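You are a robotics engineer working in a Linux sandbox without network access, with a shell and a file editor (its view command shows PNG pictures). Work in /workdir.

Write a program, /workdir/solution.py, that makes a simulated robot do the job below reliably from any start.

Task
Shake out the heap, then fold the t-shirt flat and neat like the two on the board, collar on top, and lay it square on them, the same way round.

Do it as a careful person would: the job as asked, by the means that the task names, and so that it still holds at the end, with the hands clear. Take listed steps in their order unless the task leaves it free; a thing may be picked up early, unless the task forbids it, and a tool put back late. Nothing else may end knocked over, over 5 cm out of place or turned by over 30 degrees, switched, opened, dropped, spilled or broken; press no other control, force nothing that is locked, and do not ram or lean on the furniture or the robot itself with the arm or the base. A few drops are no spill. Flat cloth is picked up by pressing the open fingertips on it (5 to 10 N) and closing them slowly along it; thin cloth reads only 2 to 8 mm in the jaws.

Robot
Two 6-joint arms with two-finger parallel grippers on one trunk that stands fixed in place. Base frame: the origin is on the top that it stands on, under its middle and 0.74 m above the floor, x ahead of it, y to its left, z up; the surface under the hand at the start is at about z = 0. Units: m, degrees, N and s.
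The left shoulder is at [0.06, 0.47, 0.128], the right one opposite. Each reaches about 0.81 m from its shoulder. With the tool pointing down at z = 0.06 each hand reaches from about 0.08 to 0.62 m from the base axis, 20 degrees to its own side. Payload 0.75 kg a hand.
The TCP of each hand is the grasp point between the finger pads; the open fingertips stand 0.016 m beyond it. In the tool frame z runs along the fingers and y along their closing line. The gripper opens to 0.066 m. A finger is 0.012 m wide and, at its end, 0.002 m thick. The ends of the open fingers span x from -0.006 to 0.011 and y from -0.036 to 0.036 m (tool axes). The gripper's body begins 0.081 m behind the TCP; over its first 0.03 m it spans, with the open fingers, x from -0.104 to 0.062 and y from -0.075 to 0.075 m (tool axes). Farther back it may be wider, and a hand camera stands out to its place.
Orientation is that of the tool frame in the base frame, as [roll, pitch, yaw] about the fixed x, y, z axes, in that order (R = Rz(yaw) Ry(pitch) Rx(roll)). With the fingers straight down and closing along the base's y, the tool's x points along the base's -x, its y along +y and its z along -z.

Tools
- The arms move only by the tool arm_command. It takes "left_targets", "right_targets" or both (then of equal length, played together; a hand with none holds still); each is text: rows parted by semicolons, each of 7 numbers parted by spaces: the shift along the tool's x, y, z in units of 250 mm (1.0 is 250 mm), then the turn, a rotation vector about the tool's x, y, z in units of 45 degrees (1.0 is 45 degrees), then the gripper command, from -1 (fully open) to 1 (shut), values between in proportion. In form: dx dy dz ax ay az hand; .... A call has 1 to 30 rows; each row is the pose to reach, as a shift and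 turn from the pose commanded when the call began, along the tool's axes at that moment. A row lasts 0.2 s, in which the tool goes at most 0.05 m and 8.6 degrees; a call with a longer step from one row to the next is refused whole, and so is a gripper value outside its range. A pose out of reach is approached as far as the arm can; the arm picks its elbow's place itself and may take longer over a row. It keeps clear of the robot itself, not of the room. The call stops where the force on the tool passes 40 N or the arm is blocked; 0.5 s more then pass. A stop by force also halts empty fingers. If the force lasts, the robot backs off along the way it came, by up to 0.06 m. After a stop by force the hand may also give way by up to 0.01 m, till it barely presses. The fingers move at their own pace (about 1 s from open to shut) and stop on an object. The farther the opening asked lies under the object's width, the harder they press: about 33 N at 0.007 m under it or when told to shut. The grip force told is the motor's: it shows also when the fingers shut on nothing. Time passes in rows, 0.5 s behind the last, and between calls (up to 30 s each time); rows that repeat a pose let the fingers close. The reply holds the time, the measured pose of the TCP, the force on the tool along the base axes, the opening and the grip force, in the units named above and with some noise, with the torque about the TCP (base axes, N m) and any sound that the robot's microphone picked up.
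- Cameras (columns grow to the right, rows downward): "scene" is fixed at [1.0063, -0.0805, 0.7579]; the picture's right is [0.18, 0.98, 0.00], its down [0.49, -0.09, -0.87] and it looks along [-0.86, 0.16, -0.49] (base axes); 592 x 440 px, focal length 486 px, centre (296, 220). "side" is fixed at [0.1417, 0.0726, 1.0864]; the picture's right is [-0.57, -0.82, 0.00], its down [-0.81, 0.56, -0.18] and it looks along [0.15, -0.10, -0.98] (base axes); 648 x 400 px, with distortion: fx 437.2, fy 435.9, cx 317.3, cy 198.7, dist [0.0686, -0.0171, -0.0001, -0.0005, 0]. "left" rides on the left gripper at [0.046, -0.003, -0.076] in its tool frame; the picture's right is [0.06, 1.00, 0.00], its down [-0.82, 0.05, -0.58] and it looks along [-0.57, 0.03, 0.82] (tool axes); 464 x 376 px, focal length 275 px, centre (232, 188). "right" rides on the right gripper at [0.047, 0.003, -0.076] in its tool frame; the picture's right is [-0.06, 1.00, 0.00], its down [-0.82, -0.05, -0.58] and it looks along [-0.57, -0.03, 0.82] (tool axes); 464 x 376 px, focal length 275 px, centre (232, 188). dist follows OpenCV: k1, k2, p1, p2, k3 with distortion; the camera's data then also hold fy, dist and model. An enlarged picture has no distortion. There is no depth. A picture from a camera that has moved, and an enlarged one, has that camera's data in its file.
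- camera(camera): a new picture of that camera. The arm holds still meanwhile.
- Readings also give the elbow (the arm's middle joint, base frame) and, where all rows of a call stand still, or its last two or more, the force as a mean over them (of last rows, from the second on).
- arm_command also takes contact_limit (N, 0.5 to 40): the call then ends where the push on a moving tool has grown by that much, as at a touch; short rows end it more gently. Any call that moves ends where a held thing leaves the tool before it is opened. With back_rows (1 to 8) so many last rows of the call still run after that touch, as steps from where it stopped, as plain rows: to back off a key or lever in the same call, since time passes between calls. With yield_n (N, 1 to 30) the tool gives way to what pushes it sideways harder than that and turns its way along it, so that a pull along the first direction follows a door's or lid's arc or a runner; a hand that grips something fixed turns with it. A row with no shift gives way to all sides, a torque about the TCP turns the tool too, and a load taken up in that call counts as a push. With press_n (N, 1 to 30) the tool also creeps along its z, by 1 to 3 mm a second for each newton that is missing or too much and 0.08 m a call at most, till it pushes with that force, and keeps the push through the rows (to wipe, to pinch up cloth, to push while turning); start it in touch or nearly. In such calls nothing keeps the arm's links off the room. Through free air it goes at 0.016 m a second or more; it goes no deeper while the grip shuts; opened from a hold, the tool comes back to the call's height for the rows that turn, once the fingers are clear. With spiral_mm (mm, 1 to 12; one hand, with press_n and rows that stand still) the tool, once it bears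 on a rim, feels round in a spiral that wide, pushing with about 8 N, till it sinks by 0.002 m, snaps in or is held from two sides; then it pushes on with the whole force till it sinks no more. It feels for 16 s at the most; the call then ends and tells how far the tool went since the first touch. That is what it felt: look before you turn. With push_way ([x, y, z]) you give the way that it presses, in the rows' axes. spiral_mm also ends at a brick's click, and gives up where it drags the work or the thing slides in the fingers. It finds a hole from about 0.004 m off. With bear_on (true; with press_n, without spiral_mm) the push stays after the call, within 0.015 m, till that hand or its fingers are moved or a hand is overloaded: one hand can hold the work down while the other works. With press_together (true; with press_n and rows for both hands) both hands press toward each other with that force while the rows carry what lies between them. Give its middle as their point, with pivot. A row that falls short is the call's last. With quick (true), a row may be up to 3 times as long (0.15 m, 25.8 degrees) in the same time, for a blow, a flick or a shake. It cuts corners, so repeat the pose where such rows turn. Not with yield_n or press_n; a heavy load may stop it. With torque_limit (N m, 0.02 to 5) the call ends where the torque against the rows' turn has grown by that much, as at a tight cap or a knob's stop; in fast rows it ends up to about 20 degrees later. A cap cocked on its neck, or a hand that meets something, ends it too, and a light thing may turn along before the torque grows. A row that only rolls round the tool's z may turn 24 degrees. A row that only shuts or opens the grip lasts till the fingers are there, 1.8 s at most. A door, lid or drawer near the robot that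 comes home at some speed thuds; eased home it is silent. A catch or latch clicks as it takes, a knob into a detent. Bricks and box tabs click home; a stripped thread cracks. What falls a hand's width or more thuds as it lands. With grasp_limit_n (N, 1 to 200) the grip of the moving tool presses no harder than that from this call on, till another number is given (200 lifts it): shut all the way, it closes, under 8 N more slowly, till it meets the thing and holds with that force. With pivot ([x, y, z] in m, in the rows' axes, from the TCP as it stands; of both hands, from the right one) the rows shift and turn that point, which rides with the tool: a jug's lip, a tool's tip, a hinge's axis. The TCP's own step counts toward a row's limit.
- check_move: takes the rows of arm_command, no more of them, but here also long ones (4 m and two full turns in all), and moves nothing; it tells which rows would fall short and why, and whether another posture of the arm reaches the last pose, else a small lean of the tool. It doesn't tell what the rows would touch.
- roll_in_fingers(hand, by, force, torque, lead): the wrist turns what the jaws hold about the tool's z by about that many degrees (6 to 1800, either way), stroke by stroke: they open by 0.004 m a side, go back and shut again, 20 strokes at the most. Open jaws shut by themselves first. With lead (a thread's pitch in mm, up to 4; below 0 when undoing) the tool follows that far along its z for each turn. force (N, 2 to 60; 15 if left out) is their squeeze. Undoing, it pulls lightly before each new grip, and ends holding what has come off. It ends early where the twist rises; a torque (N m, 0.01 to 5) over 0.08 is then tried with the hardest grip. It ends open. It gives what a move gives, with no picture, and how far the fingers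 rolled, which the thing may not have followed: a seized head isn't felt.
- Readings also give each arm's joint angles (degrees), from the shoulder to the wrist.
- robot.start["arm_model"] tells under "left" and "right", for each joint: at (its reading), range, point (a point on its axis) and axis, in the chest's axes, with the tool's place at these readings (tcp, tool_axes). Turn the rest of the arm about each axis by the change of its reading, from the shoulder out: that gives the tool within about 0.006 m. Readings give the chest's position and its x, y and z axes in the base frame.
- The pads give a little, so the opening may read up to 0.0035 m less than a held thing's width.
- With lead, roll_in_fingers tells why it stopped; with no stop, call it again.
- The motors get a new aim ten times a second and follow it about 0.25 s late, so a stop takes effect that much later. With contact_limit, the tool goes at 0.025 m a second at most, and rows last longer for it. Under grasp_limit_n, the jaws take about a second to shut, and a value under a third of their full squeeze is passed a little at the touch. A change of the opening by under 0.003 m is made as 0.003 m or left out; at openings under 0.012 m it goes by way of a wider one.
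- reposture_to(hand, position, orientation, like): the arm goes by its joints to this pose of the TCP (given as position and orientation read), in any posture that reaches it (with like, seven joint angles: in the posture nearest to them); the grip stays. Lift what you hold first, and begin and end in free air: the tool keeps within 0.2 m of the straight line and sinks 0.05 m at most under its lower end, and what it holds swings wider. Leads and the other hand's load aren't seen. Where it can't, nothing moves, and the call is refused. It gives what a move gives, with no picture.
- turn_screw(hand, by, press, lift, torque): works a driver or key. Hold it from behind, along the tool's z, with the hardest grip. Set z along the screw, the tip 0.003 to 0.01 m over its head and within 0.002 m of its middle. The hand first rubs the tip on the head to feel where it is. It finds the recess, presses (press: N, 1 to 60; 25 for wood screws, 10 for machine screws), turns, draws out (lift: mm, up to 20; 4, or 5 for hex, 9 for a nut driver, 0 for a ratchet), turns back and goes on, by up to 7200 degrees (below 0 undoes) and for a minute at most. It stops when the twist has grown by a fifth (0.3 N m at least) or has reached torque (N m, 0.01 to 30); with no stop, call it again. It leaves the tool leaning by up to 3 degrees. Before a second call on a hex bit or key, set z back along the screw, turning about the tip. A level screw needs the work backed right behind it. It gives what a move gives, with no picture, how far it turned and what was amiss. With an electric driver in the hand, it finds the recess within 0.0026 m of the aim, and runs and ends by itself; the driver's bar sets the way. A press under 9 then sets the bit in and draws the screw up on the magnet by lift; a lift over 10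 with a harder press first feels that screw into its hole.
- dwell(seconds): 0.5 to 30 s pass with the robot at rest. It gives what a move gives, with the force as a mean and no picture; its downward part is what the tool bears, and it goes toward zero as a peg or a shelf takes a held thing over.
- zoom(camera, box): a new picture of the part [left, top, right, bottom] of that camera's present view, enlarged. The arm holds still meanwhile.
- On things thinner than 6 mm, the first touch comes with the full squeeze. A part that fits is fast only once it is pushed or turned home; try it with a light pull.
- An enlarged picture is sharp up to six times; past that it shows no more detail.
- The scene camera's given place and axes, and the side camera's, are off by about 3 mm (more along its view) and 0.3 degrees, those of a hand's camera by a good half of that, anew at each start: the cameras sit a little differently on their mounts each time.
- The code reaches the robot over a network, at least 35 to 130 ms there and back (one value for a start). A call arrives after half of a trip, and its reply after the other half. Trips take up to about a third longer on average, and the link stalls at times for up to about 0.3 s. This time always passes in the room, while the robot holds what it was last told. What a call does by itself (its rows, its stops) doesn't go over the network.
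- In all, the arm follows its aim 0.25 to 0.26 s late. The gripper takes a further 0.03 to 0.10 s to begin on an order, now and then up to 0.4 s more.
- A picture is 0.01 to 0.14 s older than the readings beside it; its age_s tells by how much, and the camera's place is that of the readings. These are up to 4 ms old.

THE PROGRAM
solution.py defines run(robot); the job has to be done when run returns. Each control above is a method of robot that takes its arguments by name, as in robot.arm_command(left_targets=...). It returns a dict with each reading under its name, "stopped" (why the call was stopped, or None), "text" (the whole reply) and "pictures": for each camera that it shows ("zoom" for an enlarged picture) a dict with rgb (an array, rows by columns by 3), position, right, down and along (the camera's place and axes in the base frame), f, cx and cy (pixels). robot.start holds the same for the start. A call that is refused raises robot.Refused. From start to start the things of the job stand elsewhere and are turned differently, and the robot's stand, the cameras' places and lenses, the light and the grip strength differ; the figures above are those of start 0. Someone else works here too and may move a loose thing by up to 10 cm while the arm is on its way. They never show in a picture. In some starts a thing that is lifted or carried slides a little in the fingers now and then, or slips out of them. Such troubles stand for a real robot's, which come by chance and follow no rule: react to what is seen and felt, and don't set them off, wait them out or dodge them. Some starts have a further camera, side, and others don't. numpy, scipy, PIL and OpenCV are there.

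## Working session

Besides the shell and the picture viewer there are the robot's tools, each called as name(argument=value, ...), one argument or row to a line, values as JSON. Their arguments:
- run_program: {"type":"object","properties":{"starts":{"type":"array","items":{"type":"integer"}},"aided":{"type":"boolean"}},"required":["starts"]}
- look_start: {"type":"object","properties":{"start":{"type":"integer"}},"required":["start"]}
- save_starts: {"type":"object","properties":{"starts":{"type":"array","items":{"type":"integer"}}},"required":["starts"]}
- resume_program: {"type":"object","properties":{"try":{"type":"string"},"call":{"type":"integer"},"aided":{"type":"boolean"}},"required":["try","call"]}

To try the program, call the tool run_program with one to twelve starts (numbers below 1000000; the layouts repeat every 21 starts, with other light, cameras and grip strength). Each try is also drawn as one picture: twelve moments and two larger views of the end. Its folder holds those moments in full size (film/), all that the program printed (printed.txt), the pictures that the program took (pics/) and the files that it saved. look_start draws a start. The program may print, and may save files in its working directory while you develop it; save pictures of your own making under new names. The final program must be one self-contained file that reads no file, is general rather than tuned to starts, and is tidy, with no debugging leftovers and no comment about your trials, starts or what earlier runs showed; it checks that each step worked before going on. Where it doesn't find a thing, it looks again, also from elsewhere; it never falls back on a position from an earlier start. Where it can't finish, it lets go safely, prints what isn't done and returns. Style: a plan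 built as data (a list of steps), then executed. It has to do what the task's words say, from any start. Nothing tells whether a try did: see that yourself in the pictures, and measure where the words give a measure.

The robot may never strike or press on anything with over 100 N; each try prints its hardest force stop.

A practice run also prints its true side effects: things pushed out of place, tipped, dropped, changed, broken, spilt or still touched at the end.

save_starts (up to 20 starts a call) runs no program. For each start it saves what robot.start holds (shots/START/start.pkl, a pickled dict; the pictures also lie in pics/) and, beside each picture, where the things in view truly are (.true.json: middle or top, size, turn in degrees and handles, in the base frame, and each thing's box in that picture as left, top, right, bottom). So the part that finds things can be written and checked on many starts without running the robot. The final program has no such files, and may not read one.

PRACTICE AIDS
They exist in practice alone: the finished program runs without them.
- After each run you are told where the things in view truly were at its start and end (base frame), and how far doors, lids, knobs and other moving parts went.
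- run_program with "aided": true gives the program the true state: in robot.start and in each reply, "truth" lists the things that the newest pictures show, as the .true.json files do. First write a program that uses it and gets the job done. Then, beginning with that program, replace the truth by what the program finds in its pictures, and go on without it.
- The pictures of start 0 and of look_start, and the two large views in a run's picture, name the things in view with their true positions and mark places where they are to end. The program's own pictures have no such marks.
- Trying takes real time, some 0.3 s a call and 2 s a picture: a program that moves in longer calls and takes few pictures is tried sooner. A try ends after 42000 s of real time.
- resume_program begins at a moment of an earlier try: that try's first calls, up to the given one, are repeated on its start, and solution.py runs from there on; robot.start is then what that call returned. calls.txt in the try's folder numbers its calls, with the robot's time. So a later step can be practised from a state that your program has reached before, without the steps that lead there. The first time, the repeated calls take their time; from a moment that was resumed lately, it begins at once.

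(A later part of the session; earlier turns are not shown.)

```bash
cd /workdir; cat src/a_base.py src/b_arms.py
```

```text
"""Shake out a heaped T-shirt, fold it and lay it on the pile of folded ones.

Lengths are in metres and angles in degrees, in the robot's base frame. A place on the shirt
is given as (s, t) from its middle: t runs toward the collar, s to the right of that, seen from above.
"""
import contextlib
import functools
import itertools

import cv2
import numpy as np
from scipy import ndimage, optimize
from scipy.spatial.transform import Rotation

# The robot.
HANDS = ('left', 'right')
SHOULDER = {'left': np.array([0.06, 0.47, 0.128]), 'right': np.array([0.06, -0.47, 0.128])}
UPPER_ARM, FOREARM, HAND, FINGERTIP, REACH = 0.3058, 0.3, 0.2, 0.016, 0.765
JAWS, EMPTY_JAWS, FULL_JAWS, ROW_TIME = 0.066, 0.0004, 0.03, 0.2
CLUTTER = 0.095  # nothing on the table stands higher
MAST_FOOT = 0.05
MAST = [((0, 0, 0), (0, 0, 0.05), MAST_FOOT + 0.008), ((0, 0, 0.08), (-0.16, 0, 0.58), 0.032), ((-0.135, -0.04, 0.67), (-0.135, 0, 0.67), 0.075)]
HAND_BALLS = np.array([(0, -0.018, -0.01, 0.012), (0, 0.018, -0.01, 0.012), (0, -0.035, -0.056, 0.02), (0, 0.035, -0.056, 0.02),
                       (0, -0.05, -0.115, 0.028), (0, 0.05, -0.115, 0.028), (-0.077, 0, -0.115, 0.03), (0.04, 0, -0.11, 0.024),
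                       (0, 0, -0.165, 0.04), (0, 0, -0.216, 0.035)])

# The shirt: half of its body, one sleeve, and the folded ones on the pile.
SIDE, HEM, COLLAR = 0.168, -0.24, 0.22
PRINT_HEIGHT, PRINT_AREA = 0.088, 0.0037  # from the line of letters on its front to the foot of the number
BODY = np.array([(0, HEM), (SIDE, HEM), (SIDE, 0.185), (0.054, COLLAR), (0, 0.2)])
SLEEVE = np.array([(SIDE, 0.06), (0.212, 0.035), (0.265, 0.135), (SIDE, 0.185)])
FOLDED, PILE_TOP, THICKNESS = np.array([0.215, 0.244]), 0.05, 0.025
BOARD, BOARD_TOP = np.array([0.24, 0.29]), 0.009
INSET, PINCH = 0.02, 0.036  # an edge is pinched this far inside, from this opening
DEEP_PINCH, FOUR_LAYERS = 0.055, 0.0047  # the doubled shirt is pinched from this opening, and keeps the jaws that far apart
MIDWAY, FOOT = (HEM + COLLAR) / 2, 0.033  # the t of its middle and of the foot of the number
SIDE_FOLD, FOOT_OF_PILE = 0.099, -0.117  # the line by which it is lifted onto the pile, and where its cross fold belongs there
FOLD_GRIPS = np.array([0.022, 0.19])  # a side fold is held that far from the cross fold, at the most
SIDE_GRIPS = np.array([(0.154, -0.226), (0.15, 0.168)])  # by the hem and by the shoulder
HEM_HOLD, SIDE_HOLD = 0.297, 0.378  # hands that far apart keep the hem or a side taut

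# The map of the table: rows run along x, columns along y.
CELL, ORIGIN, CELLS = 0.0025, np.array([-0.58, -0.52]), 480
GRID = ORIGIN + CELL * np.stack(np.mgrid[:CELLS, :CELLS], -1)


class Trouble(Exception):
    """A step did not work as planned."""


class Miss(Trouble):
    """A step did not get hold of the shirt, and can simply be begun again."""


class Slip(Trouble):
    """The cloth has left a hand."""


def require(condition, complaint):
    if not condition:
        raise Trouble(complaint)


def unit(v):
    return np.asarray(v, float) / (np.linalg.norm(v, axis=-1, keepdims=True) + 1e-12)


def heading(angle):
    return np.stack([np.cos(np.radians(angle)), np.sin(np.radians(angle))], -1)


def bearing(v):
    v = np.asarray(v)
    return np.degrees(np.arctan2(v[..., 1], v[..., 0]))


def wrap(angle, period=360):
    return (angle + period / 2) % period - period / 2


def distance(a, b):
    return np.linalg.norm(np.asarray(a) - b, axis=-1)


def raised(xy, z):
    xy = np.asarray(xy, float)
    return np.concatenate([xy, np.zeros_like(xy[..., :1]) + np.asarray(z)[..., None]], -1)


def from_segment(points, a, b):
    a, along = np.asarray(a, float), np.subtract(b, a)
    share = np.clip((points - a) @ along / (along @ along + 1e-12), 0, 1)
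    return distance(points, a + share[..., None] * along)


def lookup(field, xy):
    cell = np.clip(np.rint((np.asarray(xy)[..., :2] - ORIGIN) / CELL).astype(int), 0, CELLS - 1)
    return field[cell[..., 0], cell[..., 1]]


def painted(polygon):
    cells = np.rint((np.asarray(polygon)[:, ::-1] - ORIGIN[::-1]) / CELL * 16).astype(np.int32)
    return cv2.fillPoly(np.zeros((CELLS, CELLS), np.uint8), [cells], 1, shift=4) > 0


def depth_in(mask):
    """Distance from the mask's border: positive inside, negative outside."""
    inside, outside = (cv2.distanceTransform(m.astype(np.uint8), cv2.DIST_L2, 5) for m in (mask, ~mask))
    return np.clip(np.where(mask, inside - 0.5, 0.5 - outside) * CELL, -9, 9)


def grown(mask, by):
    return depth_in(mask) > -by


def largest(mask, weight=None):
    labels, count = ndimage.label(mask)
    if not count:
        return mask
    return labels == 1 + np.argmax(ndimage.sum(mask if weight is None else weight, labels, range(1, count + 1)))


def hull(mask):
    return painted(cv2.convexHull(GRID[mask].astype(np.float32))[:, 0]) if mask.any() else mask


def area(mask):
    return mask.sum() * CELL ** 2


class Frame:
    """Places (s, t) on the table: t runs from the origin in the direction of the angle, s to the right of it."""

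    def __init__(self, origin, angle):
        self.origin, self.angle = np.array(origin, float), angle
        self.axes = heading(np.array([angle - 90, angle]))

    def place(self, local):
        return self.origin + np.asarray(local) @ self.axes

    def local(self, place):
        return (np.asarray(place) - self.origin) @ self.axes.T


BAY = Frame((0.015, 0.18), -5)  # beside the mast, where both hands reach the pile


def lattice(half_s, half_t, step):
    s, t = (np.linspace(-half, half, 2 * int(round(half / step)) + 1) for half in (half_s, half_t))
    return np.stack(np.meshgrid(s, t), -1).reshape(-1, 2)


def corners(frame, size):
    return frame.place(np.array([(-1, -1), (1, -1), (1, 1), (-1, 1)]) * size / 2)


def best_frame(rate, middle, angles, reach, step):
    """The best of the frames near a place, and its rating. rate is given a map from local places to rows of places."""
    origins, best = middle + lattice(reach, reach, step), (-np.inf, None)
    for angle in angles:
        ratings = rate(lambda local: origins[:, None] + Frame((0, 0), angle).place(np.reshape(local, (-1, 2))))
        if ratings.max() > best[0]:
            best = ratings.max(), Frame(origins[ratings.argmax()], angle)
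    return best[1], best[0]


# Poses. A pose is the place of the fingertips, three angles and the opening of the jaws. The tilt leans
# the fingers away from their shoulder, the lean sideways, and the roll turns the hand about them.
Z, TILT, LEAN, ROLL, OPENING = range(2, 7)


def pose(place, tilt=0, lean=0, roll=0, opening=0):
    return np.array([*place, tilt, lean, roll, opening], float)


def changed(old, xy=None, z=None, tilt=None, lean=None, roll=None, opening=None):
    new = old.copy()
    for part, value in zip((np.s_[:2], Z, TILT, LEAN, ROLL, OPENING), (xy, z, tilt, lean, roll, opening)):
        if value is not None:
            new[..., part] = value
    return new


def other(hand):
    return HANDS[hand == 'left']


def azimuth(hand, place):
    return bearing(np.asarray(place)[..., :2] - SHOULDER[hand][:2])


def tool_axes(hand, poses):
    angles = np.column_stack([azimuth(hand, poses), 180 - poses[:, TILT], poses[:, LEAN]])
    roll = Rotation.from_euler('z', poses[:, ROLL, None], degrees=True)
    return (Rotation.from_euler('ZYX', angles, degrees=True) * roll).as_matrix()


def poses_from(hand, tip, axes, opening):
    """The poses with the fingertips at one place and the given stack of tool axes."""
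    own = Rotation.from_euler('z', -azimuth(hand, tip), degrees=True) * Rotation.from_matrix(axes)
    return np.array([pose(tip, wrap(180 - a), b, c, opening) for a, b, c in own.as_euler('YXZ', degrees=True)])


def skeleton(hand, poses):
    """Tool axes, wrist and elbow for each pose, and whether the joints allow it."""
    axes = tool_axes(hand, poses)
    wrist = poses[:, :3] - (HAND + FINGERTIP) * axes[:, :, 2]
    arm = wrist - SHOULDER[hand]
    span = np.linalg.norm(arm, axis=1)
    out = np.linalg.norm(arm[:, :2], axis=1)
    upper = np.arctan2(out, arm[:, 2]) - np.arccos(np.clip((UPPER_ARM ** 2 + span ** 2 - FOREARM ** 2) / (2 * UPPER_ARM * span), -1, 1))
    elbow = SHOULDER[hand] + UPPER_ARM * raised(unit(arm[:, :2]) * np.sin(upper)[:, None], np.cos(upper))
    forearm, hinge = unit(wrist - elbow), unit(np.cross((0, 0, 1), arm))
    along, under, aside = ((way * axes[:, :, 2]).sum(1) for way in (forearm, np.cross(hinge, forearm), hinge))
    bend, twist = np.degrees([np.arccos(along.clip(-1, 1)), abs(np.arctan2(aside, under))])
    ahead = (arm[:, :2] * heading(azimuth(hand, poses))).sum(1)
    allowed = (span < 0.598) & (ahead > 0.08) & (abs(np.degrees(upper) + 5) < 82) & (bend > 9) & (bend < 121)
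    return axes, wrist, elbow, allowed & (twist < 70) & (abs(poses[:, ROLL]) + twist < 165)


def balls(hand, poses):
    """The hand and its arm as balls: their centres for each pose, and their radii."""
    axes, wrist, elbow, _ = skeleton(hand, poses)
    centres = poses[:, None, :3] + np.einsum('nij,kj->nki', axes, HAND_BALLS[:, :3])
    links = [a + (b - a) * share for a, b in ((wrist, elbow), (elbow, SHOULDER[hand])) for share in np.arange(1, 7) / 6]
    return np.concatenate([centres, np.stack(links, 1)], 1), np.r_[HAND_BALLS[:, 3], [0.033] * len(links)]


def clearance(hand, poses, room):
    """The gap that each pose leaves to the robot and to the room: maps of the distance from things, with their heights."""
    centres, radii = balls(hand, poses)
    gaps = [from_segment(centres, a, b) - radii - radius for a, b, radius in MAST]
    centres, radii = centres[:, :len(HAND_BALLS)], HAND_BALLS[:, 3]
    for shoulder in SHOULDER.values():
        gaps.append(from_segment(centres, shoulder * [1, 1, -1], shoulder) - radii - 0.075)
        gaps.append(np.maximum(distance(centres[..., :2], shoulder[:2]) - 0.115, centres[..., 2] - 0.035) - radii)
    gaps += [np.maximum(lookup(field, centres), centres[..., 2] - height) - radii for field, height in room]
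    gaps.append((centres[..., 2] - radii)[:, 2:])
    _, wrist, _, allowed = skeleton(hand, poses)
    span = distance(wrist, SHOULDER[hand])[:, None]
    return np.where(allowed, np.concatenate([*gaps, 0.592 - span, span - 0.222], 1).min(1), -1)


def gap_between(poses):
    """The gap between the two arms, for each pair of their poses."""
    (a, radii), (b, _) = (balls(hand, poses[hand]) for hand in HANDS)
    squares = (a * a).sum(2)[:, :, None] + (b * b).sum(2)[:, None] - 2 * a @ b.transpose(0, 2, 1)
    return (np.sqrt(abs(squares)) - radii[:, None] - radii).min((1, 2))


def leg(poses, speed=0.25, swing=False, rows=1):
    """A stretch of a move: a pose for each moving hand, reached on a line or by a swing round its shoulder."""
    return dict(poses=poses, speed=speed, swing=swing, rows=rows)


SHARES = np.linspace(0, 1, 21)
SHIFTS = np.array([pose((0, 0, 0), tilt, lean) for tilt in range(-56, 81, 8) for lean in range(-36, 37, 12)])


def between(hand, start, end, swing):
    """Poses from start to end that bend round the mast. In a wide swing the arm draws in first, to pass the other arm."""
    poses = changed(start + (end - start) * SHARES[:, None], opening=end[OPENING])
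    centre, angles = SHOULDER[hand][:2], azimuth(hand, [start, end])
    if swing and np.ptp(angles) > 15:
        first, last = distance([start[:2], end[:2]], centre)
        radii = np.interp(SHARES, (0, 0.35, 0.65, 1), (first, min(first, 0.32), min(last, 0.32), last))
        poses[:, :2] = centre + heading(np.interp(SHARES, (0.2, 0.8), angles)) * radii[:, None]
    aside = poses[:, :2] - np.column_stack([np.interp(poses[:, Z], (0.08, 0.58), (0, MAST[1][1][0])), 0 * SHARES])
    gaps = distance(aside, 0)
    poses[:, :2] += unit(aside) * np.maximum(min(gaps[0], gaps[-1], 0.14) - gaps, 0)[:, None]
    return poses


def eased(hand, poses, rivals, room, margin):
    """The poses, tilted and leant as little and as smoothly as it takes to keep in reach and clear of the other arm's."""
    def gaps(own, others):
        return np.minimum(clearance(hand, own, room), gap_between({hand: own, other(hand): others}) - 0.008)

    plain = gaps(poses, rivals)
    short, possible = distance(poses[0, :3], poses[-1, :3]) < 0.05, clearance(hand, poses[-1:], [])[0] > margin - 0.014
    ends_well = possible and (short or plain[-1] > -0.01)
    if ends_well and (short or plain.min() >= min(plain[0], plain[-1], margin) - 0.002):
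        return poses
    trials = poses[1:, None] + SHIFTS
    trials[abs(trials[..., LEAN]) < 6, LEAN] = 0
    lack = np.clip(margin + 0.003 - gaps(trials.reshape(-1, 7), np.repeat(rivals[1:], len(SHIFTS), 0)), 0, 0.06)
    costs = 2000 * lack.reshape(len(trials), -1) + distance(SHIFTS, 0) / 50
    if ends_well:
        trials[-1], costs[-1] = poses[-1], 1000 * distance(SHIFTS, 0)
    changes = (distance(SHIFTS[:, None], SHIFTS) / 12) ** 2
    totals, onward = [changes[distance(SHIFTS, 0).argmin()] + costs[0]], 0
    for cost in costs[1:]:
        totals.append((totals[-1] + changes).min(1) + cost)
    for i in reversed(range(len(costs))):
        best = np.argmin(totals[i] + onward)
        poses[i + 1], onward = trials[i, best], changes[best]
    return poses


def path(start, legs, room, margin):
    """The poses of each hand, row by row, from the start poses on, and the number of the leg that each row belongs to."""
    rows, numbers = {hand: start[hand][None] for hand in HANDS}, [0]
    for number, stretch in enumerate(legs):
        fine = {hand: between(hand, rows[hand][-1], stretch['poses'].get(hand, rows[hand][-1]), stretch['swing']) for hand in HANDS}
        step, turn = min(stretch['speed'] * ROW_TIME, 0.14), np.clip(stretch['speed'] * 50, 7.5, 22)
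        effort = 1e-6
        for hand in stretch['poses']:
            poses = fine[hand] = eased(hand, fine[hand], fine[other(hand)], room, margin)
            turns = Rotation.from_matrix(tool_axes(hand, poses))
            effort = np.maximum(effort, distance(poses[1:, :3], poses[:-1, :3]) / step)
            effort = np.maximum(effort, np.degrees((turns[1:] * turns[:-1].inv()).magnitude()) / turn)
        effort = np.r_[0, effort.cumsum()]
        count = max(stretch['rows'], int(np.ceil(effort[-1] - 0.02)))
        marks = np.arange(1, count + 1) / count * effort[-1]
        for hand in HANDS:
            rows[hand] = np.vstack([rows[hand], np.column_stack([np.interp(marks, effort, part) for part in fine[hand].T])])
        numbers += [number] * count
    return rows, numbers


class Arms:
    """Moves the hands along legs and keeps track of what they were told and where they are."""

    def __init__(self, robot):
        self.robot, self.reading, self.room = robot, robot.start, []
        self.aim = {hand: self.measured(hand) for hand in HANDS}
        for hand in HANDS:
            self.aim[hand][OPENING] = JAWS if self.aim[hand][OPENING] > 0.02 else 0

    def measured(self, hand):
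        axes = Rotation.from_euler('xyz', self.reading[hand + '_orientation'], degrees=True).as_matrix()
        tip = self.reading[hand + '_position'] + FINGERTIP * axes[:, 2]
        return poses_from(hand, tip, axes[None], self.reading[hand + '_opening'])[0]

    def holds(self, hand):
        return self.aim[hand][OPENING] == 0 and EMPTY_JAWS < self.reading[hand + '_opening'] < FULL_JAWS

    def move(self, *legs, strictly=False, **options):
        """Play the legs. Unless their poses are strictly meant, go on with a wider berth where an arm falls short."""
        for margin in [-np.inf] if strictly or 'press_n' in options else [0.012, 0.03, 0.045]:
            rows, numbers = path(self.aim, legs, self.room, margin)
            rows = {hand: rows[hand] for hand in HANDS if any(hand in stretch['poses'] for stretch in legs)}
            done = self.play(rows, options)
            if done == len(numbers) - 1:
                return
            off = sum(distance(poses[done:, :3], self.aim[hand][:3]) for hand, poses in rows.items())
            legs = legs[numbers[min(done + off.argmin() + 1, len(numbers) - 1)]:]
        raise Trouble('a move fell short')

    def play(self, rows, options):
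        """Send the rows in as few calls as may be. Tells how many were surely reached."""
        turns = [Rotation.from_matrix(tool_axes(hand, poses)) for hand, poses in rows.items()]
        first, total = 0, len(turns[0]) - 1
        while first < total:
            last = min(first + 30, total)
            while any((turn[first:last + 1] * turn[first].inv()).magnitude().max() > 2.9 for turn in turns):
                last -= 1
            if not self.send({hand: poses[first:last + 1] for hand, poses in rows.items()}, options):
                break
            first = last
        return first

    def send(self, rows, options):
        targets, quick = {}, False
        for hand, poses in rows.items():
            axes = tool_axes(hand, poses)
            shifts = (poses[:, :3] - FINGERTIP * axes[:, :, 2] - poses[0, :3] + FINGERTIP * axes[0, :, 2]) @ axes[0]
            turns = Rotation.from_matrix(axes[0].T @ axes)
            quick |= distance(shifts[1:], shifts[:-1]).max() > 0.0495 or (turns[1:] * turns[:-1].inv()).magnitude().max() > 0.148
            table = np.column_stack([shifts / 0.25, turns.as_rotvec() * 4 / np.pi, 1 - 2 * poses[:, OPENING] / JAWS])[1:]
            if 'push_way' in options:
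                options = dict(options, push_way=(options['push_way'] @ axes[0]).round(4).tolist())
            targets[hand + '_targets'] = '; '.join(' '.join(f'{value:.5f}' for value in row) for row in table)
        try:
            self.reading = self.robot.arm_command(**targets, **options, **({'quick': True} if quick else {}))
        except self.robot.Refused as refusal:
            raise Trouble(f'a move was refused: {refusal}')
        stopped, pressed = self.reading['stopped'], 'press_n' in options
        lag = max(distance(self.measured(hand)[:3], poses[-1, :3]) for hand, poses in rows.items())
        short = lag > (0.02 if 'out of reach' in self.reading['text'] else 0.08) and not pressed
        for hand, poses in rows.items():
            self.aim[hand] = poses[-1].copy()
            if stopped or short or pressed:
                self.aim[hand][:OPENING] = self.measured(hand)[:OPENING]
            if stopped or short:
                self.aim[hand][OPENING] = poses[np.argmin(distance(poses[:, :3], self.aim[hand][:3])), OPENING]
        require(not stopped, f'a move was stopped: {stopped}')
        return not short
```

```bash
cd /workdir; cat src/g_job.py
```

```text
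HANG, STRETCH, LEAN_BACK = 0.28, 0.006, 18  # how high and how taut the shirt hangs from its middle, and how the fingers lean
DRAW = (0.31, 0.26), (0.24, 0.235), (0.05, 0.05), (0, 0.025)  # the way down from there, as t and height: the hem trails before it settles
# The way of the hands over the pile, as s and height: down and across, then back over the first layer.
FORTH = (0.08, 0.365), (-0.1075, 0.2)
BACK = (-0.05, 0.125), (0, 0.06), (0.0825, 0.022)
OVERHANG, TAUT = 0.047, 0.01  # more cloth beyond the right hand would droop into a pleat; the hands pull that far apart
PATS = (0.08, -0.085), (-0.08, -0.085), (-0.08, 0), (-0.08, 0.07), (0.08, 0.07), (0.08, 0)
DRAWN = dict(hem=0.06, left=0.06, right=0.12, blind=0.16)  # the higher the hands end a lay, the nearer its tail lies for the next pinch
INBOARD = 0, 0.04, 0.08  # the right hand cannot always reach a corner, and then pinches that far from it
LAYS, BLIND_LAYS = 12, 8  # a shirt that is not open after so many lays, or so many blind ones in a row, is shaken out afresh
RETAKES = 2  # the doubled shirt is pinched anew so many times at the most
SETBACKS = 25  # the job is given up after so many setbacks


def streak(history, *kinds):
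    """How many of the last entries in a row are of these kinds."""
    return len(list(itertools.takewhile(kinds.__contains__, reversed(history))))


def cheapest_of(plans, complaint='there is no way to take hold of the shirt'):
    """Of the plans that can be made, the one that costs least. Each is a planner with its arguments, and tells its cost first."""
    made = []
    for planner, *arguments in plans:
        with contextlib.suppress(Trouble):
            made.append(planner(*arguments))
    require(made, complaint)
    return min(made, key=lambda plan: plan[0])[1:]


class Job:
    """The steps of the job. Each checks its result and raises Trouble if it falls short."""

    def __init__(self, robot):
        self.arms = Arms(robot)
        self.eyes = Eyes(robot, self.arms)
        self.hands = Hands(self.arms, self.eyes)
        self.board = Board(self.arms, self.eyes, self.hands)
        self.tried, self.laid, self.takers, self.retakes = [], [], [], 0

    def search(self, how, *arguments):
        """Search with the fixed cameras and, if they find nothing, again with the right hand's from above the table."""
        self.hands.park()
        with contextlib.suppress(Trouble):
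            return how(*arguments)
        self.arms.move(leg({'right': OVERLOOK}, 0.5, swing=True), leg({'right': OVERLOOK}, rows=2))
        return how(*arguments, extra=['right'])

    def look(self, height=0.005):
        self.view = self.search(self.eyes.look, height)
        return self.view

    def survey(self):
        self.search(self.eyes.survey)
        self.sites = Sites(self.eyes)
        self.runway, self.berth, self.pocket = self.sites.runway(), self.sites.berth(), self.sites.pocket()

    def pinch(self, poses):
        """Pinch, and remember the places till the shirt has come up by them."""
        self.tried += [p[:2] for p in poses.values()]
        self.hands.pinch(poses, self.view)

    def hoist(self, places):
        self.hands.hoist(places)
        self.tried = []

    def tries_at(self, *places):
        return sum(distance(tried, place) < 0.012 or 0.5 * (distance(tried, place) < 0.03) for tried in self.tried for place in places)

    def hangs(self):
        return any(self.arms.aim[hand][Z] > 0.12 for hand in self.hands.holding())

    def pick_up(self):
        """Take the shirt with one hand: by a corner, or else anywhere on the free table."""
        def plan(hand, tip):
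            place = tip.grip + 0.015 * np.asarray(tip.inward)
            poses, cost = self.hands.pinches({hand: (place, tip.inward)})
            return cost / 10 - tip.boldness + self.tries_at(place) + abs(distance(place, SHOULDER[hand][:2]) - 0.33), poses

        view = self.look()
        depth = np.minimum(view.depth, view.room)
        require(depth.max() > 0.008, 'the shirt is not on the table')
        corners = [*tips(view), Tip(GRID.reshape(-1, 2)[depth.argmax()], (1, 0))]
        self.pinch(*cheapest_of(itertools.product([plan], HANDS, corners)))

    def trail(self, hand):
        """Shake the shirt in one hand and trail it along the table."""
        def aloft(t, z):
            places = raised(lane.place(np.outer(np.linspace(t, 0, 40), (0, 1))), z)
            return {hand: places[np.argmax(distance(places, SHOULDER[hand]) < REACH)]}

        self.hands.park([other(hand)])
        lane = self.sites.lane(hand)
        self.hoist(aloft(TRAIL - 0.1, TRAIL + 0.13))
        self.hands.carry([stop(aloft(TRAIL, TRAIL + 0.03), 0.4), stop({hand: raised(lane.origin, 0.07)}, 0.3)])
        self.view, self.unseen, self.laid, self.takers = self.eyes.look(), None, [], []

    def shake_out(self):
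        """Shake the shirt out. If it had to be picked up, do so again by the corner that hung lowest."""
        if self.hangs():
            with contextlib.suppress(Trouble):
                return self.trail(self.hands.holding()[0])
        self.put_down()
        self.pick_up()
        holder, = self.hands.holding()
        self.trail(holder)
        with contextlib.suppress(Miss):
            self.pinch(cheapest_of(self.corner_plans([holder]))[0])
            self.trail(other(holder))

    def lay(self, kind, landing, width, drop, tail=1, expected=None):
        """Hang the shirt from both hands, that far apart, shake it, and draw it onto the table. It hangs that far down,
        must not touch too soon, and trails from the landing along t or, with a tail of -1, against it."""
        def aloft(height):
            shifts = itertools.product(np.arange(-0.1, 0.11, 0.02), np.arange(0, 0.3, 0.01), (0, -12, -24))
            for aside, short, turn in sorted(shifts, key=lambda shift: np.abs(shift) @ (1.5, 1, 0.002)):
                frame = Frame(landing.place((aside, tail * (0.44 - short))), landing.angle + turn)
                there = abreast(frame, width, 0, height)
                reached = all(distance(p, SHOULDER[hand]) < REACH and distance(p[:2], SHOULDER[hand][:2]) > 0.23 for hand, p in there.items())
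                ahead = frame.local((0, 0))[1] < -0.035
                if reached and ahead and lookup(self.eyes.sweep, frame.place(lattice(0.15, 0.01, 0.05))).min() > -0.025:
                    return there, 0.44 - short
            raise Trouble('there is no room to hang the shirt')

        landing = landing or self.sites.landing(width)
        self.unseen, self.expected = landing.local(GRID)[..., 1] * tail < 0.02, expected
        self.laid.append(kind)
        self.hoist(aloft(max(drop + 0.04, 0.47))[0])
        start, travel = aloft(drop + 0.02)
        above = abreast(landing, width, 0, max(drop - 1.05 * travel, DRAWN[kind]))
        ends = abreast(landing, width, 0, 0.03 if tail > 0 else 0.055)
        self.hands.carry([stop(start, 0.3, line_turn(self.arms.aim, start)), stop(above, 0.25, line_turn(start, above)), stop(ends, 0.2)])

    def hold(self, places, ways, ends, leeway=90):
        """The pinches for the hands that are given a way of closing, and their cost. Both go on from their places to their ends."""
        require(all(lookup(self.eyes.room, places[hand]) > 0.005 for hand in ways), 'those places are not on the free table')
        turn = line_turn(places, ends)
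        require(abs(turn) < 125, 'the arms would cross')
        targets = {hand: (places[hand], way) for hand, way in ways.items()}
        return self.hands.pinches(targets, ends, turn, leeway, kept=[hand for hand in HANDS if hand not in ways])

    def by_corners(self, corners, inboard):
        """Plan to lay the shirt out from a corner for each hand; a hand that is given none keeps its hold. The hem is best:
        two of its corners, or one with the nearer of the two that are held. The right hand may take it short of its corner.
        Else corners far apart are good, but one hand must not do all the taking, which twists the shirt."""
        taken = {hand: tip for hand, tip in zip(HANDS, corners) if tip}
        places = {hand: taken[hand].grip if hand in taken else self.arms.aim[hand][:2] for hand in HANDS}
        apart = min(distance(*places.values()), 0.52)
        require(taken and apart > 0.15, 'the corners are too close')
        if len(taken) == 1:
            (free, tip), = taken.items()
            hem = tip.is_hem and self.arms.holds(free) and apart < min(distance(self.arms.aim[free][:2], tip.grip), 0.37)
        else:
            hem = span_hem(self.view, *corners)
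        if inboard:
            require(hem and 'right' in taken, 'that is not the hem')
            places['right'] = places['right'] + inboard * max(taken['right'].ways, key=(places['left'] - places['right']).dot)
        width = HEM_HOLD - inboard if hem else min(round(apart + 0.05, 2), 0.43)
        landing = Frame(self.runway.place((-inboard / 2, 0)), self.runway.angle)
        poses, cost = self.hold(places, {hand: tip.inward for hand, tip in taken.items()}, abreast(landing, width, 0, 0))
        cost = cost / 20 - np.mean([tip.boldness + 0.3 * tip.is_square - self.tries_at(places[hand]) for hand, tip in taken.items()])
        if hem:
            expected = Frame(self.runway.place((0, -SIDE_GRIPS[0, 1])), self.runway.angle)
            return cost - 1.5 - len(taken) / 2 + 8 * inboard + streak(self.laid, 'hem'), poses, ('hem', landing, width, 0.46, 1, expected)
        cost += 0.5 * any(tip.is_hem for tip in taken.values()) * (len(self.hands.holding()) == 2)
        cost += 0.45 * max(streak(self.takers, list(taken)) - 1, 0)
        return cost - 2 * apart + 0.3 * len(taken), poses, ('blind', None, width, 0.39 if apart > 0.42 else 0.49)

    def corner_plans(self, holding):
        corners = [tip for tip in tips(self.view) if all(distance(tip.grip, self.arms.aim[hand][:2]) > 0.1 for hand in holding)][:6]
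        pairs = [pair for pair in itertools.permutations(corners, 2) if not holding or len(holding) == 2 and span_hem(self.view, *pair)]
        pairs += [(None, tip) if hand == 'left' else (tip, None) for hand in holding for tip in corners]
        return list(itertools.product([self.by_corners], pairs, INBOARD))

    def by_side(self, side, inboard):
        """Plan to lay the open shirt in the berth from one of its sides, so that it ends face up. The sleeve on that side
        falls over the front. Drawn away from the mast, that is the left one, which does no harm."""
        tail, width = side if self.shirt.face_up else -side, SIDE_HOLD + 0.25 * inboard
        landing = Frame(self.berth.place((0.14 * tail, SIDE_GRIPS[:, 1].mean())), self.berth.angle + 90)
        places = dict(zip(HANDS, self.shirt.side_grips(side, inboard, self.sites.access['left'])))
        poses, cost = self.hold(places, dict.fromkeys(HANDS, self.shirt.axes[0]), abreast(landing, width, 0, 0))
        cost = cost / 20 + 5 * inboard + self.tries_at(*places.values())
        kind, drop, worth = ('left', 0.33, 4.5) if tail < 0 else ('right', 0.38, 3.9)
        return cost - worth + streak(self.laid, 'left', 'right') + 1.5 * streak(self.laid, kind), poses, (kind, landing, width, drop, tail, self.berth)

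    def by_middle(self):
        """The line of the cross fold, the pinches at its ends and the slack between them, if the shirt lies face up and
        flat enough. The more often it has been laid, the less is asked."""
        def plan(*insets):
            places = {hand: fold.place((s, 0)) for hand, s in zip(HANDS, (far + insets[0], near - insets[1]))}
            poses, cost = self.hold(places, dict.fromkeys(HANDS, fold.axes[1]), abreast(self.pocket, 2 * SIDE, 0, 0), 0)
            return cost + 40 * sum(insets) + 2 * self.tries_at(*places.values()), fold, poses, np.clip(2 * SIDE - near + far, 0, 0.02)

        shirt, lays = self.shirt, len(self.laid) - self.laid.count('blind')
        grace, narrowing = 0.005 * min(lays, 4), 0.002 * np.clip(lays - 5, 0, 4)
        require(shirt and area(self.view.marks) > 0.7 * PRINT_AREA and not streak(self.laid, 'right'), 'the shirt does not lie open and face up')
        name = lettering(shirt.marks, shirt.angle)
        foot = np.percentile(name.local(shirt.marks)[:, 1], 2)
        require(abs(wrap(name.angle - shirt.angle)) < 13 and abs(foot + PRINT_HEIGHT) < 0.011, 'the front of the shirt is wrinkled')
        middle = Frame(name.place((0, foot - FOOT)), name.angle)
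        hem, top = borders(self.view, middle, 1, (-0.08, 0.08))
        fold = Frame(middle.place((0, np.clip(np.mean([hem, top]) - 0.002, -0.022, 0.003))), middle.angle)
        far, near = np.median(borders(self.view, fold, 0, -np.arange(0.01, 0.07, 0.01)), 1).clip(-SIDE - 0.01, SIDE + 0.01)
        require(hem.max() < HEM + 0.055 + grace and top.min() > COLLAR - 0.05 - grace, 'the shirt does not lie flat')
        require(far < narrowing - 0.159 and near > 0.149 - narrowing and near - far > 0.315 - narrowing, 'a side of the shirt is folded in')
        return cheapest_of(itertools.product([plan], *[(0.022, 0.036, 0.05)] * 2))

    def find_shirt(self):
        """Look at the shirt. If it lies open, with its collar away from the left arm, let go of it for a clear view."""
        self.hands.park([hand for hand in HANDS if not self.arms.holds(hand)])
        self.view, self.shirt = self.eyes.look(), None
        if self.unseen is not None:
            fits = (Shirt(self.view, near, self.unseen) for near in dict.fromkeys((self.expected, None)))
            self.shirt = next((fit for fit in fits if fit.is_open() and abs(wrap(fit.angle + 30)) < 85), None)
        if self.shirt and self.hands.holding():
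            self.hands.park()
            self.find_shirt()

    def next_lay(self):
        """The best pinches for another lay, and how to lay the shirt from them."""
        sides = list(itertools.product([self.by_side], (-1, 1), INBOARD)) if self.shirt else []
        return cheapest_of(sides + self.corner_plans(self.hands.holding()))

    def spread(self):
        """Lay the shirt out by ever better grips, till it lies face up and can be taken by its middle."""
        ropes = 0
        for count in itertools.count():
            require(not self.hangs(), 'the shirt hangs from a hand')
            self.find_shirt()
            with contextlib.suppress(Trouble):
                return self.by_middle()
            ropes = ropes + 1 if area(self.view.cloth) < 0.042 and self.unseen is not None else 0
            require(ropes < 2, 'the shirt is twisted')
            poses, how = self.next_lay()
            worthwhile = count < 2 * LAYS if how[0] != 'blind' else count < LAYS and streak(self.laid, 'blind') < BLIND_LAYS
            require(worthwhile, 'the shirt does not come to lie flat')
            with contextlib.suppress(Miss, Slip):
                self.pinch(poses)
                self.takers.append(list(poses))
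                self.lay(*how)

    def fold_across(self):
        """Hang the shirt from its middle and draw it down with the hem half underneath."""
        def across(frame, t, z):
            return abreast(Frame(frame.place((grips.mean(), 0)), frame.angle), np.ptp(grips) + slack + STRETCH, t, z)

        self.hands.park()
        self.find_shirt()
        fold, poses, slack = self.by_middle()
        self.pinch(poses)
        grips, back = fold.local([poses[hand][:2] for hand in HANDS])[:, 0], LEAN_BACK * self.pocket.axes[1]
        self.hands.carry([stop(across(fold, 0, HANG), 0.2), stop(across(self.pocket, DRAW[0][0], HANG), 0.2, wrap(self.pocket.angle - fold.angle))])
        self.hands.carry([stop(across(self.pocket, t, z), 0.15, point=back) for t, z in DRAW], exact=True)

    def measure_piece(self):
        """Find the doubled shirt: its length, and its frame, which begins at the fold and runs through the print."""
        view, lines = self.look(0.008), np.arange(-0.05, 0.111, 0.01)
        require(area(view.marks) > 0.75 * PRINT_AREA, 'the front of the shirt does not show')
        name = lettering(GRID[view.marks], self.pocket.angle)
        skew = np.degrees(np.polyfit(lines, borders(view, name, 1, lines)[0], 1)[0])
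        frame = Frame(name.origin, name.angle + skew / 2)
        fold, top = borders(view, frame, 1, (-0.055, 0.055)).mean(1)
        self.piece = Frame(frame.place((0, fold)), frame.angle)
        require(abs(top - fold - FOLDED[1]) < 0.022 and abs(skew) < 10, 'the shirt is not doubled square')
        self.grips = np.minimum(FOLD_GRIPS, borders(view, self.piece, 1, [SIDE_FOLD])[1] - OVERHANG) - (0, 0.018 * self.retakes)
        require(borders(view, self.piece, 0, self.grips)[1].min() > SIDE_FOLD + 0.025, 'the side of the shirt is not spread')

    def fetch(self):
        """Bring the board to where both hands reach it, and see how its shirts lie."""
        self.board.find()
        self.board.home = self.board.home or self.eyes.pile
        edge = outline(self.view.cloth)[::10]
        self.board.bring(BAY, 0.018, 8, edge[distance(edge, BAY.origin) < 0.22])
        self.model = self.board.portrait()

    def pinch_through(self, poses):
        """Pinch the doubled shirt and raise it a little. If the right hand has too little for all four layers, smooth the cloth out again."""
        def level(z):
            return leg({hand: changed(self.arms.aim[hand], z=z) for hand in HANDS}, 0.1)

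        self.pinch(poses)
        with contextlib.suppress(Trouble):
            self.arms.move(level(0.035), dict(level(0.035), rows=2), strictly=True)
        if self.arms.holds('left') and self.arms.reading['right_opening'] > FOUR_LAYERS or self.retakes == RETAKES:
            return
        self.retakes += 1
        self.arms.move(level(0.008), strictly=True)
        self.arms.move(leg({hand: changed(self.arms.aim[hand], opening=DEEP_PINCH) for hand in HANDS}), press_n=7)
        raise Miss('not all the layers were caught')

    def fold_sides(self):
        """Hang the doubled shirt from the line of its right fold, lay it to and fro on the pile, and pat its edges down."""
        def ways(grips):
            def over(s, z):
                return lengthwise(pile, s, taut + FOOT_OF_PILE, PILE_TOP + z)

            taut = grips + (-TAUT / 2, TAUT / 2)
            lift = [stop(lengthwise(piece, 0.07, taut, 0.2), 0.25), stop(lengthwise(piece, 0.05, taut, 0.46), 0.25),
                    stop(over(0.08, 0.42), 0.2, wrap(pile.angle - piece.angle))]
            return lift, *([stop(over(s, z), 0.15) for s, z in way] for way in (FORTH, BACK))

        def plan(aside, back, *signs):
            grips = self.grips - (0, back)
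            places = lengthwise(piece, SIDE_FOLD - aside, grips, 0)
            targets = {hand: (places[hand], sign * piece.axes[0]) for hand, sign in zip(HANDS, signs)}
            poses, cost = self.hands.pinches(targets, leeway=45, flips=[0], opening=DEEP_PINCH)
            return cost + 1000 * (back + 2 * aside) + self.hands.route(sum(ways(grips), []), poses)[1], poses

        self.measure_piece()
        pile, piece = self.eyes.pile, self.piece
        self.pinch_through(*cheapest_of(itertools.product([plan], (0, 0.008), (0, 0.012, 0.024), (1, -1), (1, -1))))
        self.board.top, self.retakes = PILE_TOP + THICKNESS, 0
        lift, forth, back = ways(piece.local([self.arms.aim[hand][:2] for hand in HANDS])[:, 1])
        self.hands.carry(lift)
        self.hands.carry(forth, exact=True)
        self.hands.carry(back, exact=True)
        self.hands.park(['right'])
        self.board.pat(PATS)

    def inspect(self):
        """See from above that the shirt lies smooth, and square on the one below."""
        shirt, below = self.board.portrait(), Frame(self.model.name.place(-NAME), self.model.name.angle)
        require(all(np.percentile(abs(below.local(shirt.edge)), 99, 0) < FOLDED / 2 + 0.02), 'cloth juts out of the pile')
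        require(shirt.shrinkage < 0.004 and shirt.bow < 0.002 and shirt.mottle < 0.028, 'the shirt is creased')
        require(all(abs(below.local(shirt.name.origin)) < (0.018, 0.028)), 'the shirt lies off the middle')
        require(abs(wrap(shirt.name.angle - below.angle)) < 10, 'the shirt lies askew')

    def put_back(self):
        if self.board.is_away():
            self.board.bring(self.board.home, *LEEWAY)

    def put_down(self):
        """If the shirt hangs from a hand, let it down onto the free table."""
        if self.hangs():
            self.take_aside()

    def take_aside(self):
        hand, spot = self.hands.holding()[0], self.pocket.place((0.06, 0.1))
        self.hands.park([other(hand)])
        self.hoist({hand: raised(spot, 0.55)})
        self.hands.carry([stop({hand: raised(spot, 0.1)}, 0.4)])

    def make_room(self):
        """After a mishap at the pile, get the shirt off it and the board back to its place."""
        if self.board.top > PILE_TOP:
            with contextlib.suppress(Trouble):
                if not self.hands.holding():
                    self.pick_up()
            if not self.hands.holding():
                pile = self.eyes.pile
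                self.hands.park()
                self.hands.pinch(self.hands.pinches({'left': (pile.origin, pile.axes[0])}, surface=PILE_TOP + 0.006)[0], None)
            self.take_aside()
            self.board.top = PILE_TOP
        if self.board.home:
            self.board.track(self.eyes.pile)
            self.put_back()

    def withdraw(self):
        """Leave things safe, however far the job has got."""
        for action in self.put_down, self.hands.park, self.put_back, self.hands.park:
            with contextlib.suppress(Trouble):
                action()


# The steps: what each does, how, the step to go back to if it goes wrong, and up to which second that is worth while.
# After a mere miss a step is begun again.
PLAN = [('look the table over', Job.survey, Job.survey, 300),
        ('make room', Job.make_room, Job.make_room, 1650),
        ('shake out the heap', Job.shake_out, Job.shake_out, 1650),
        ('spread the shirt', Job.spread, Job.shake_out, 1650),
        ('fold the shirt across', Job.fold_across, Job.spread, 1750),
        ('check the cross fold', Job.measure_piece, Job.shake_out, 1650),
        ('fetch the board', Job.fetch, Job.fetch, 2000),
        ('fold the sides under on the pile', Job.fold_sides, Job.make_room, 1800),
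        ('check the shirt on the pile', Job.inspect, Job.make_room, 1400),
        ('put the board back', Job.put_back, Job.put_back, 2200)]


def run(robot):
    job, steps, index, setbacks = Job(robot), [step for _, step, *_ in PLAN], 0, 0
    while index < len(PLAN):
        name, step, fallback, latest = PLAN[index]
        print(f"{job.arms.reading['time_s']:.0f} s: {name}")
        try:
            step(job)
            index += 1
        except Trouble as trouble:
            print(f'Could not {name}: {trouble}.')
            setbacks += 1
            if setbacks > SETBACKS or job.arms.reading['time_s'] > latest:
                break
            index = index if isinstance(trouble, Miss) else steps.index(fallback)
    job.withdraw()
    undone = [name for name, step, *_ in PLAN[index:] if step is not Job.put_back or job.board.is_away()]
    print(f"Not done: {', '.join(undone)}." if undone else 'Done.')
```

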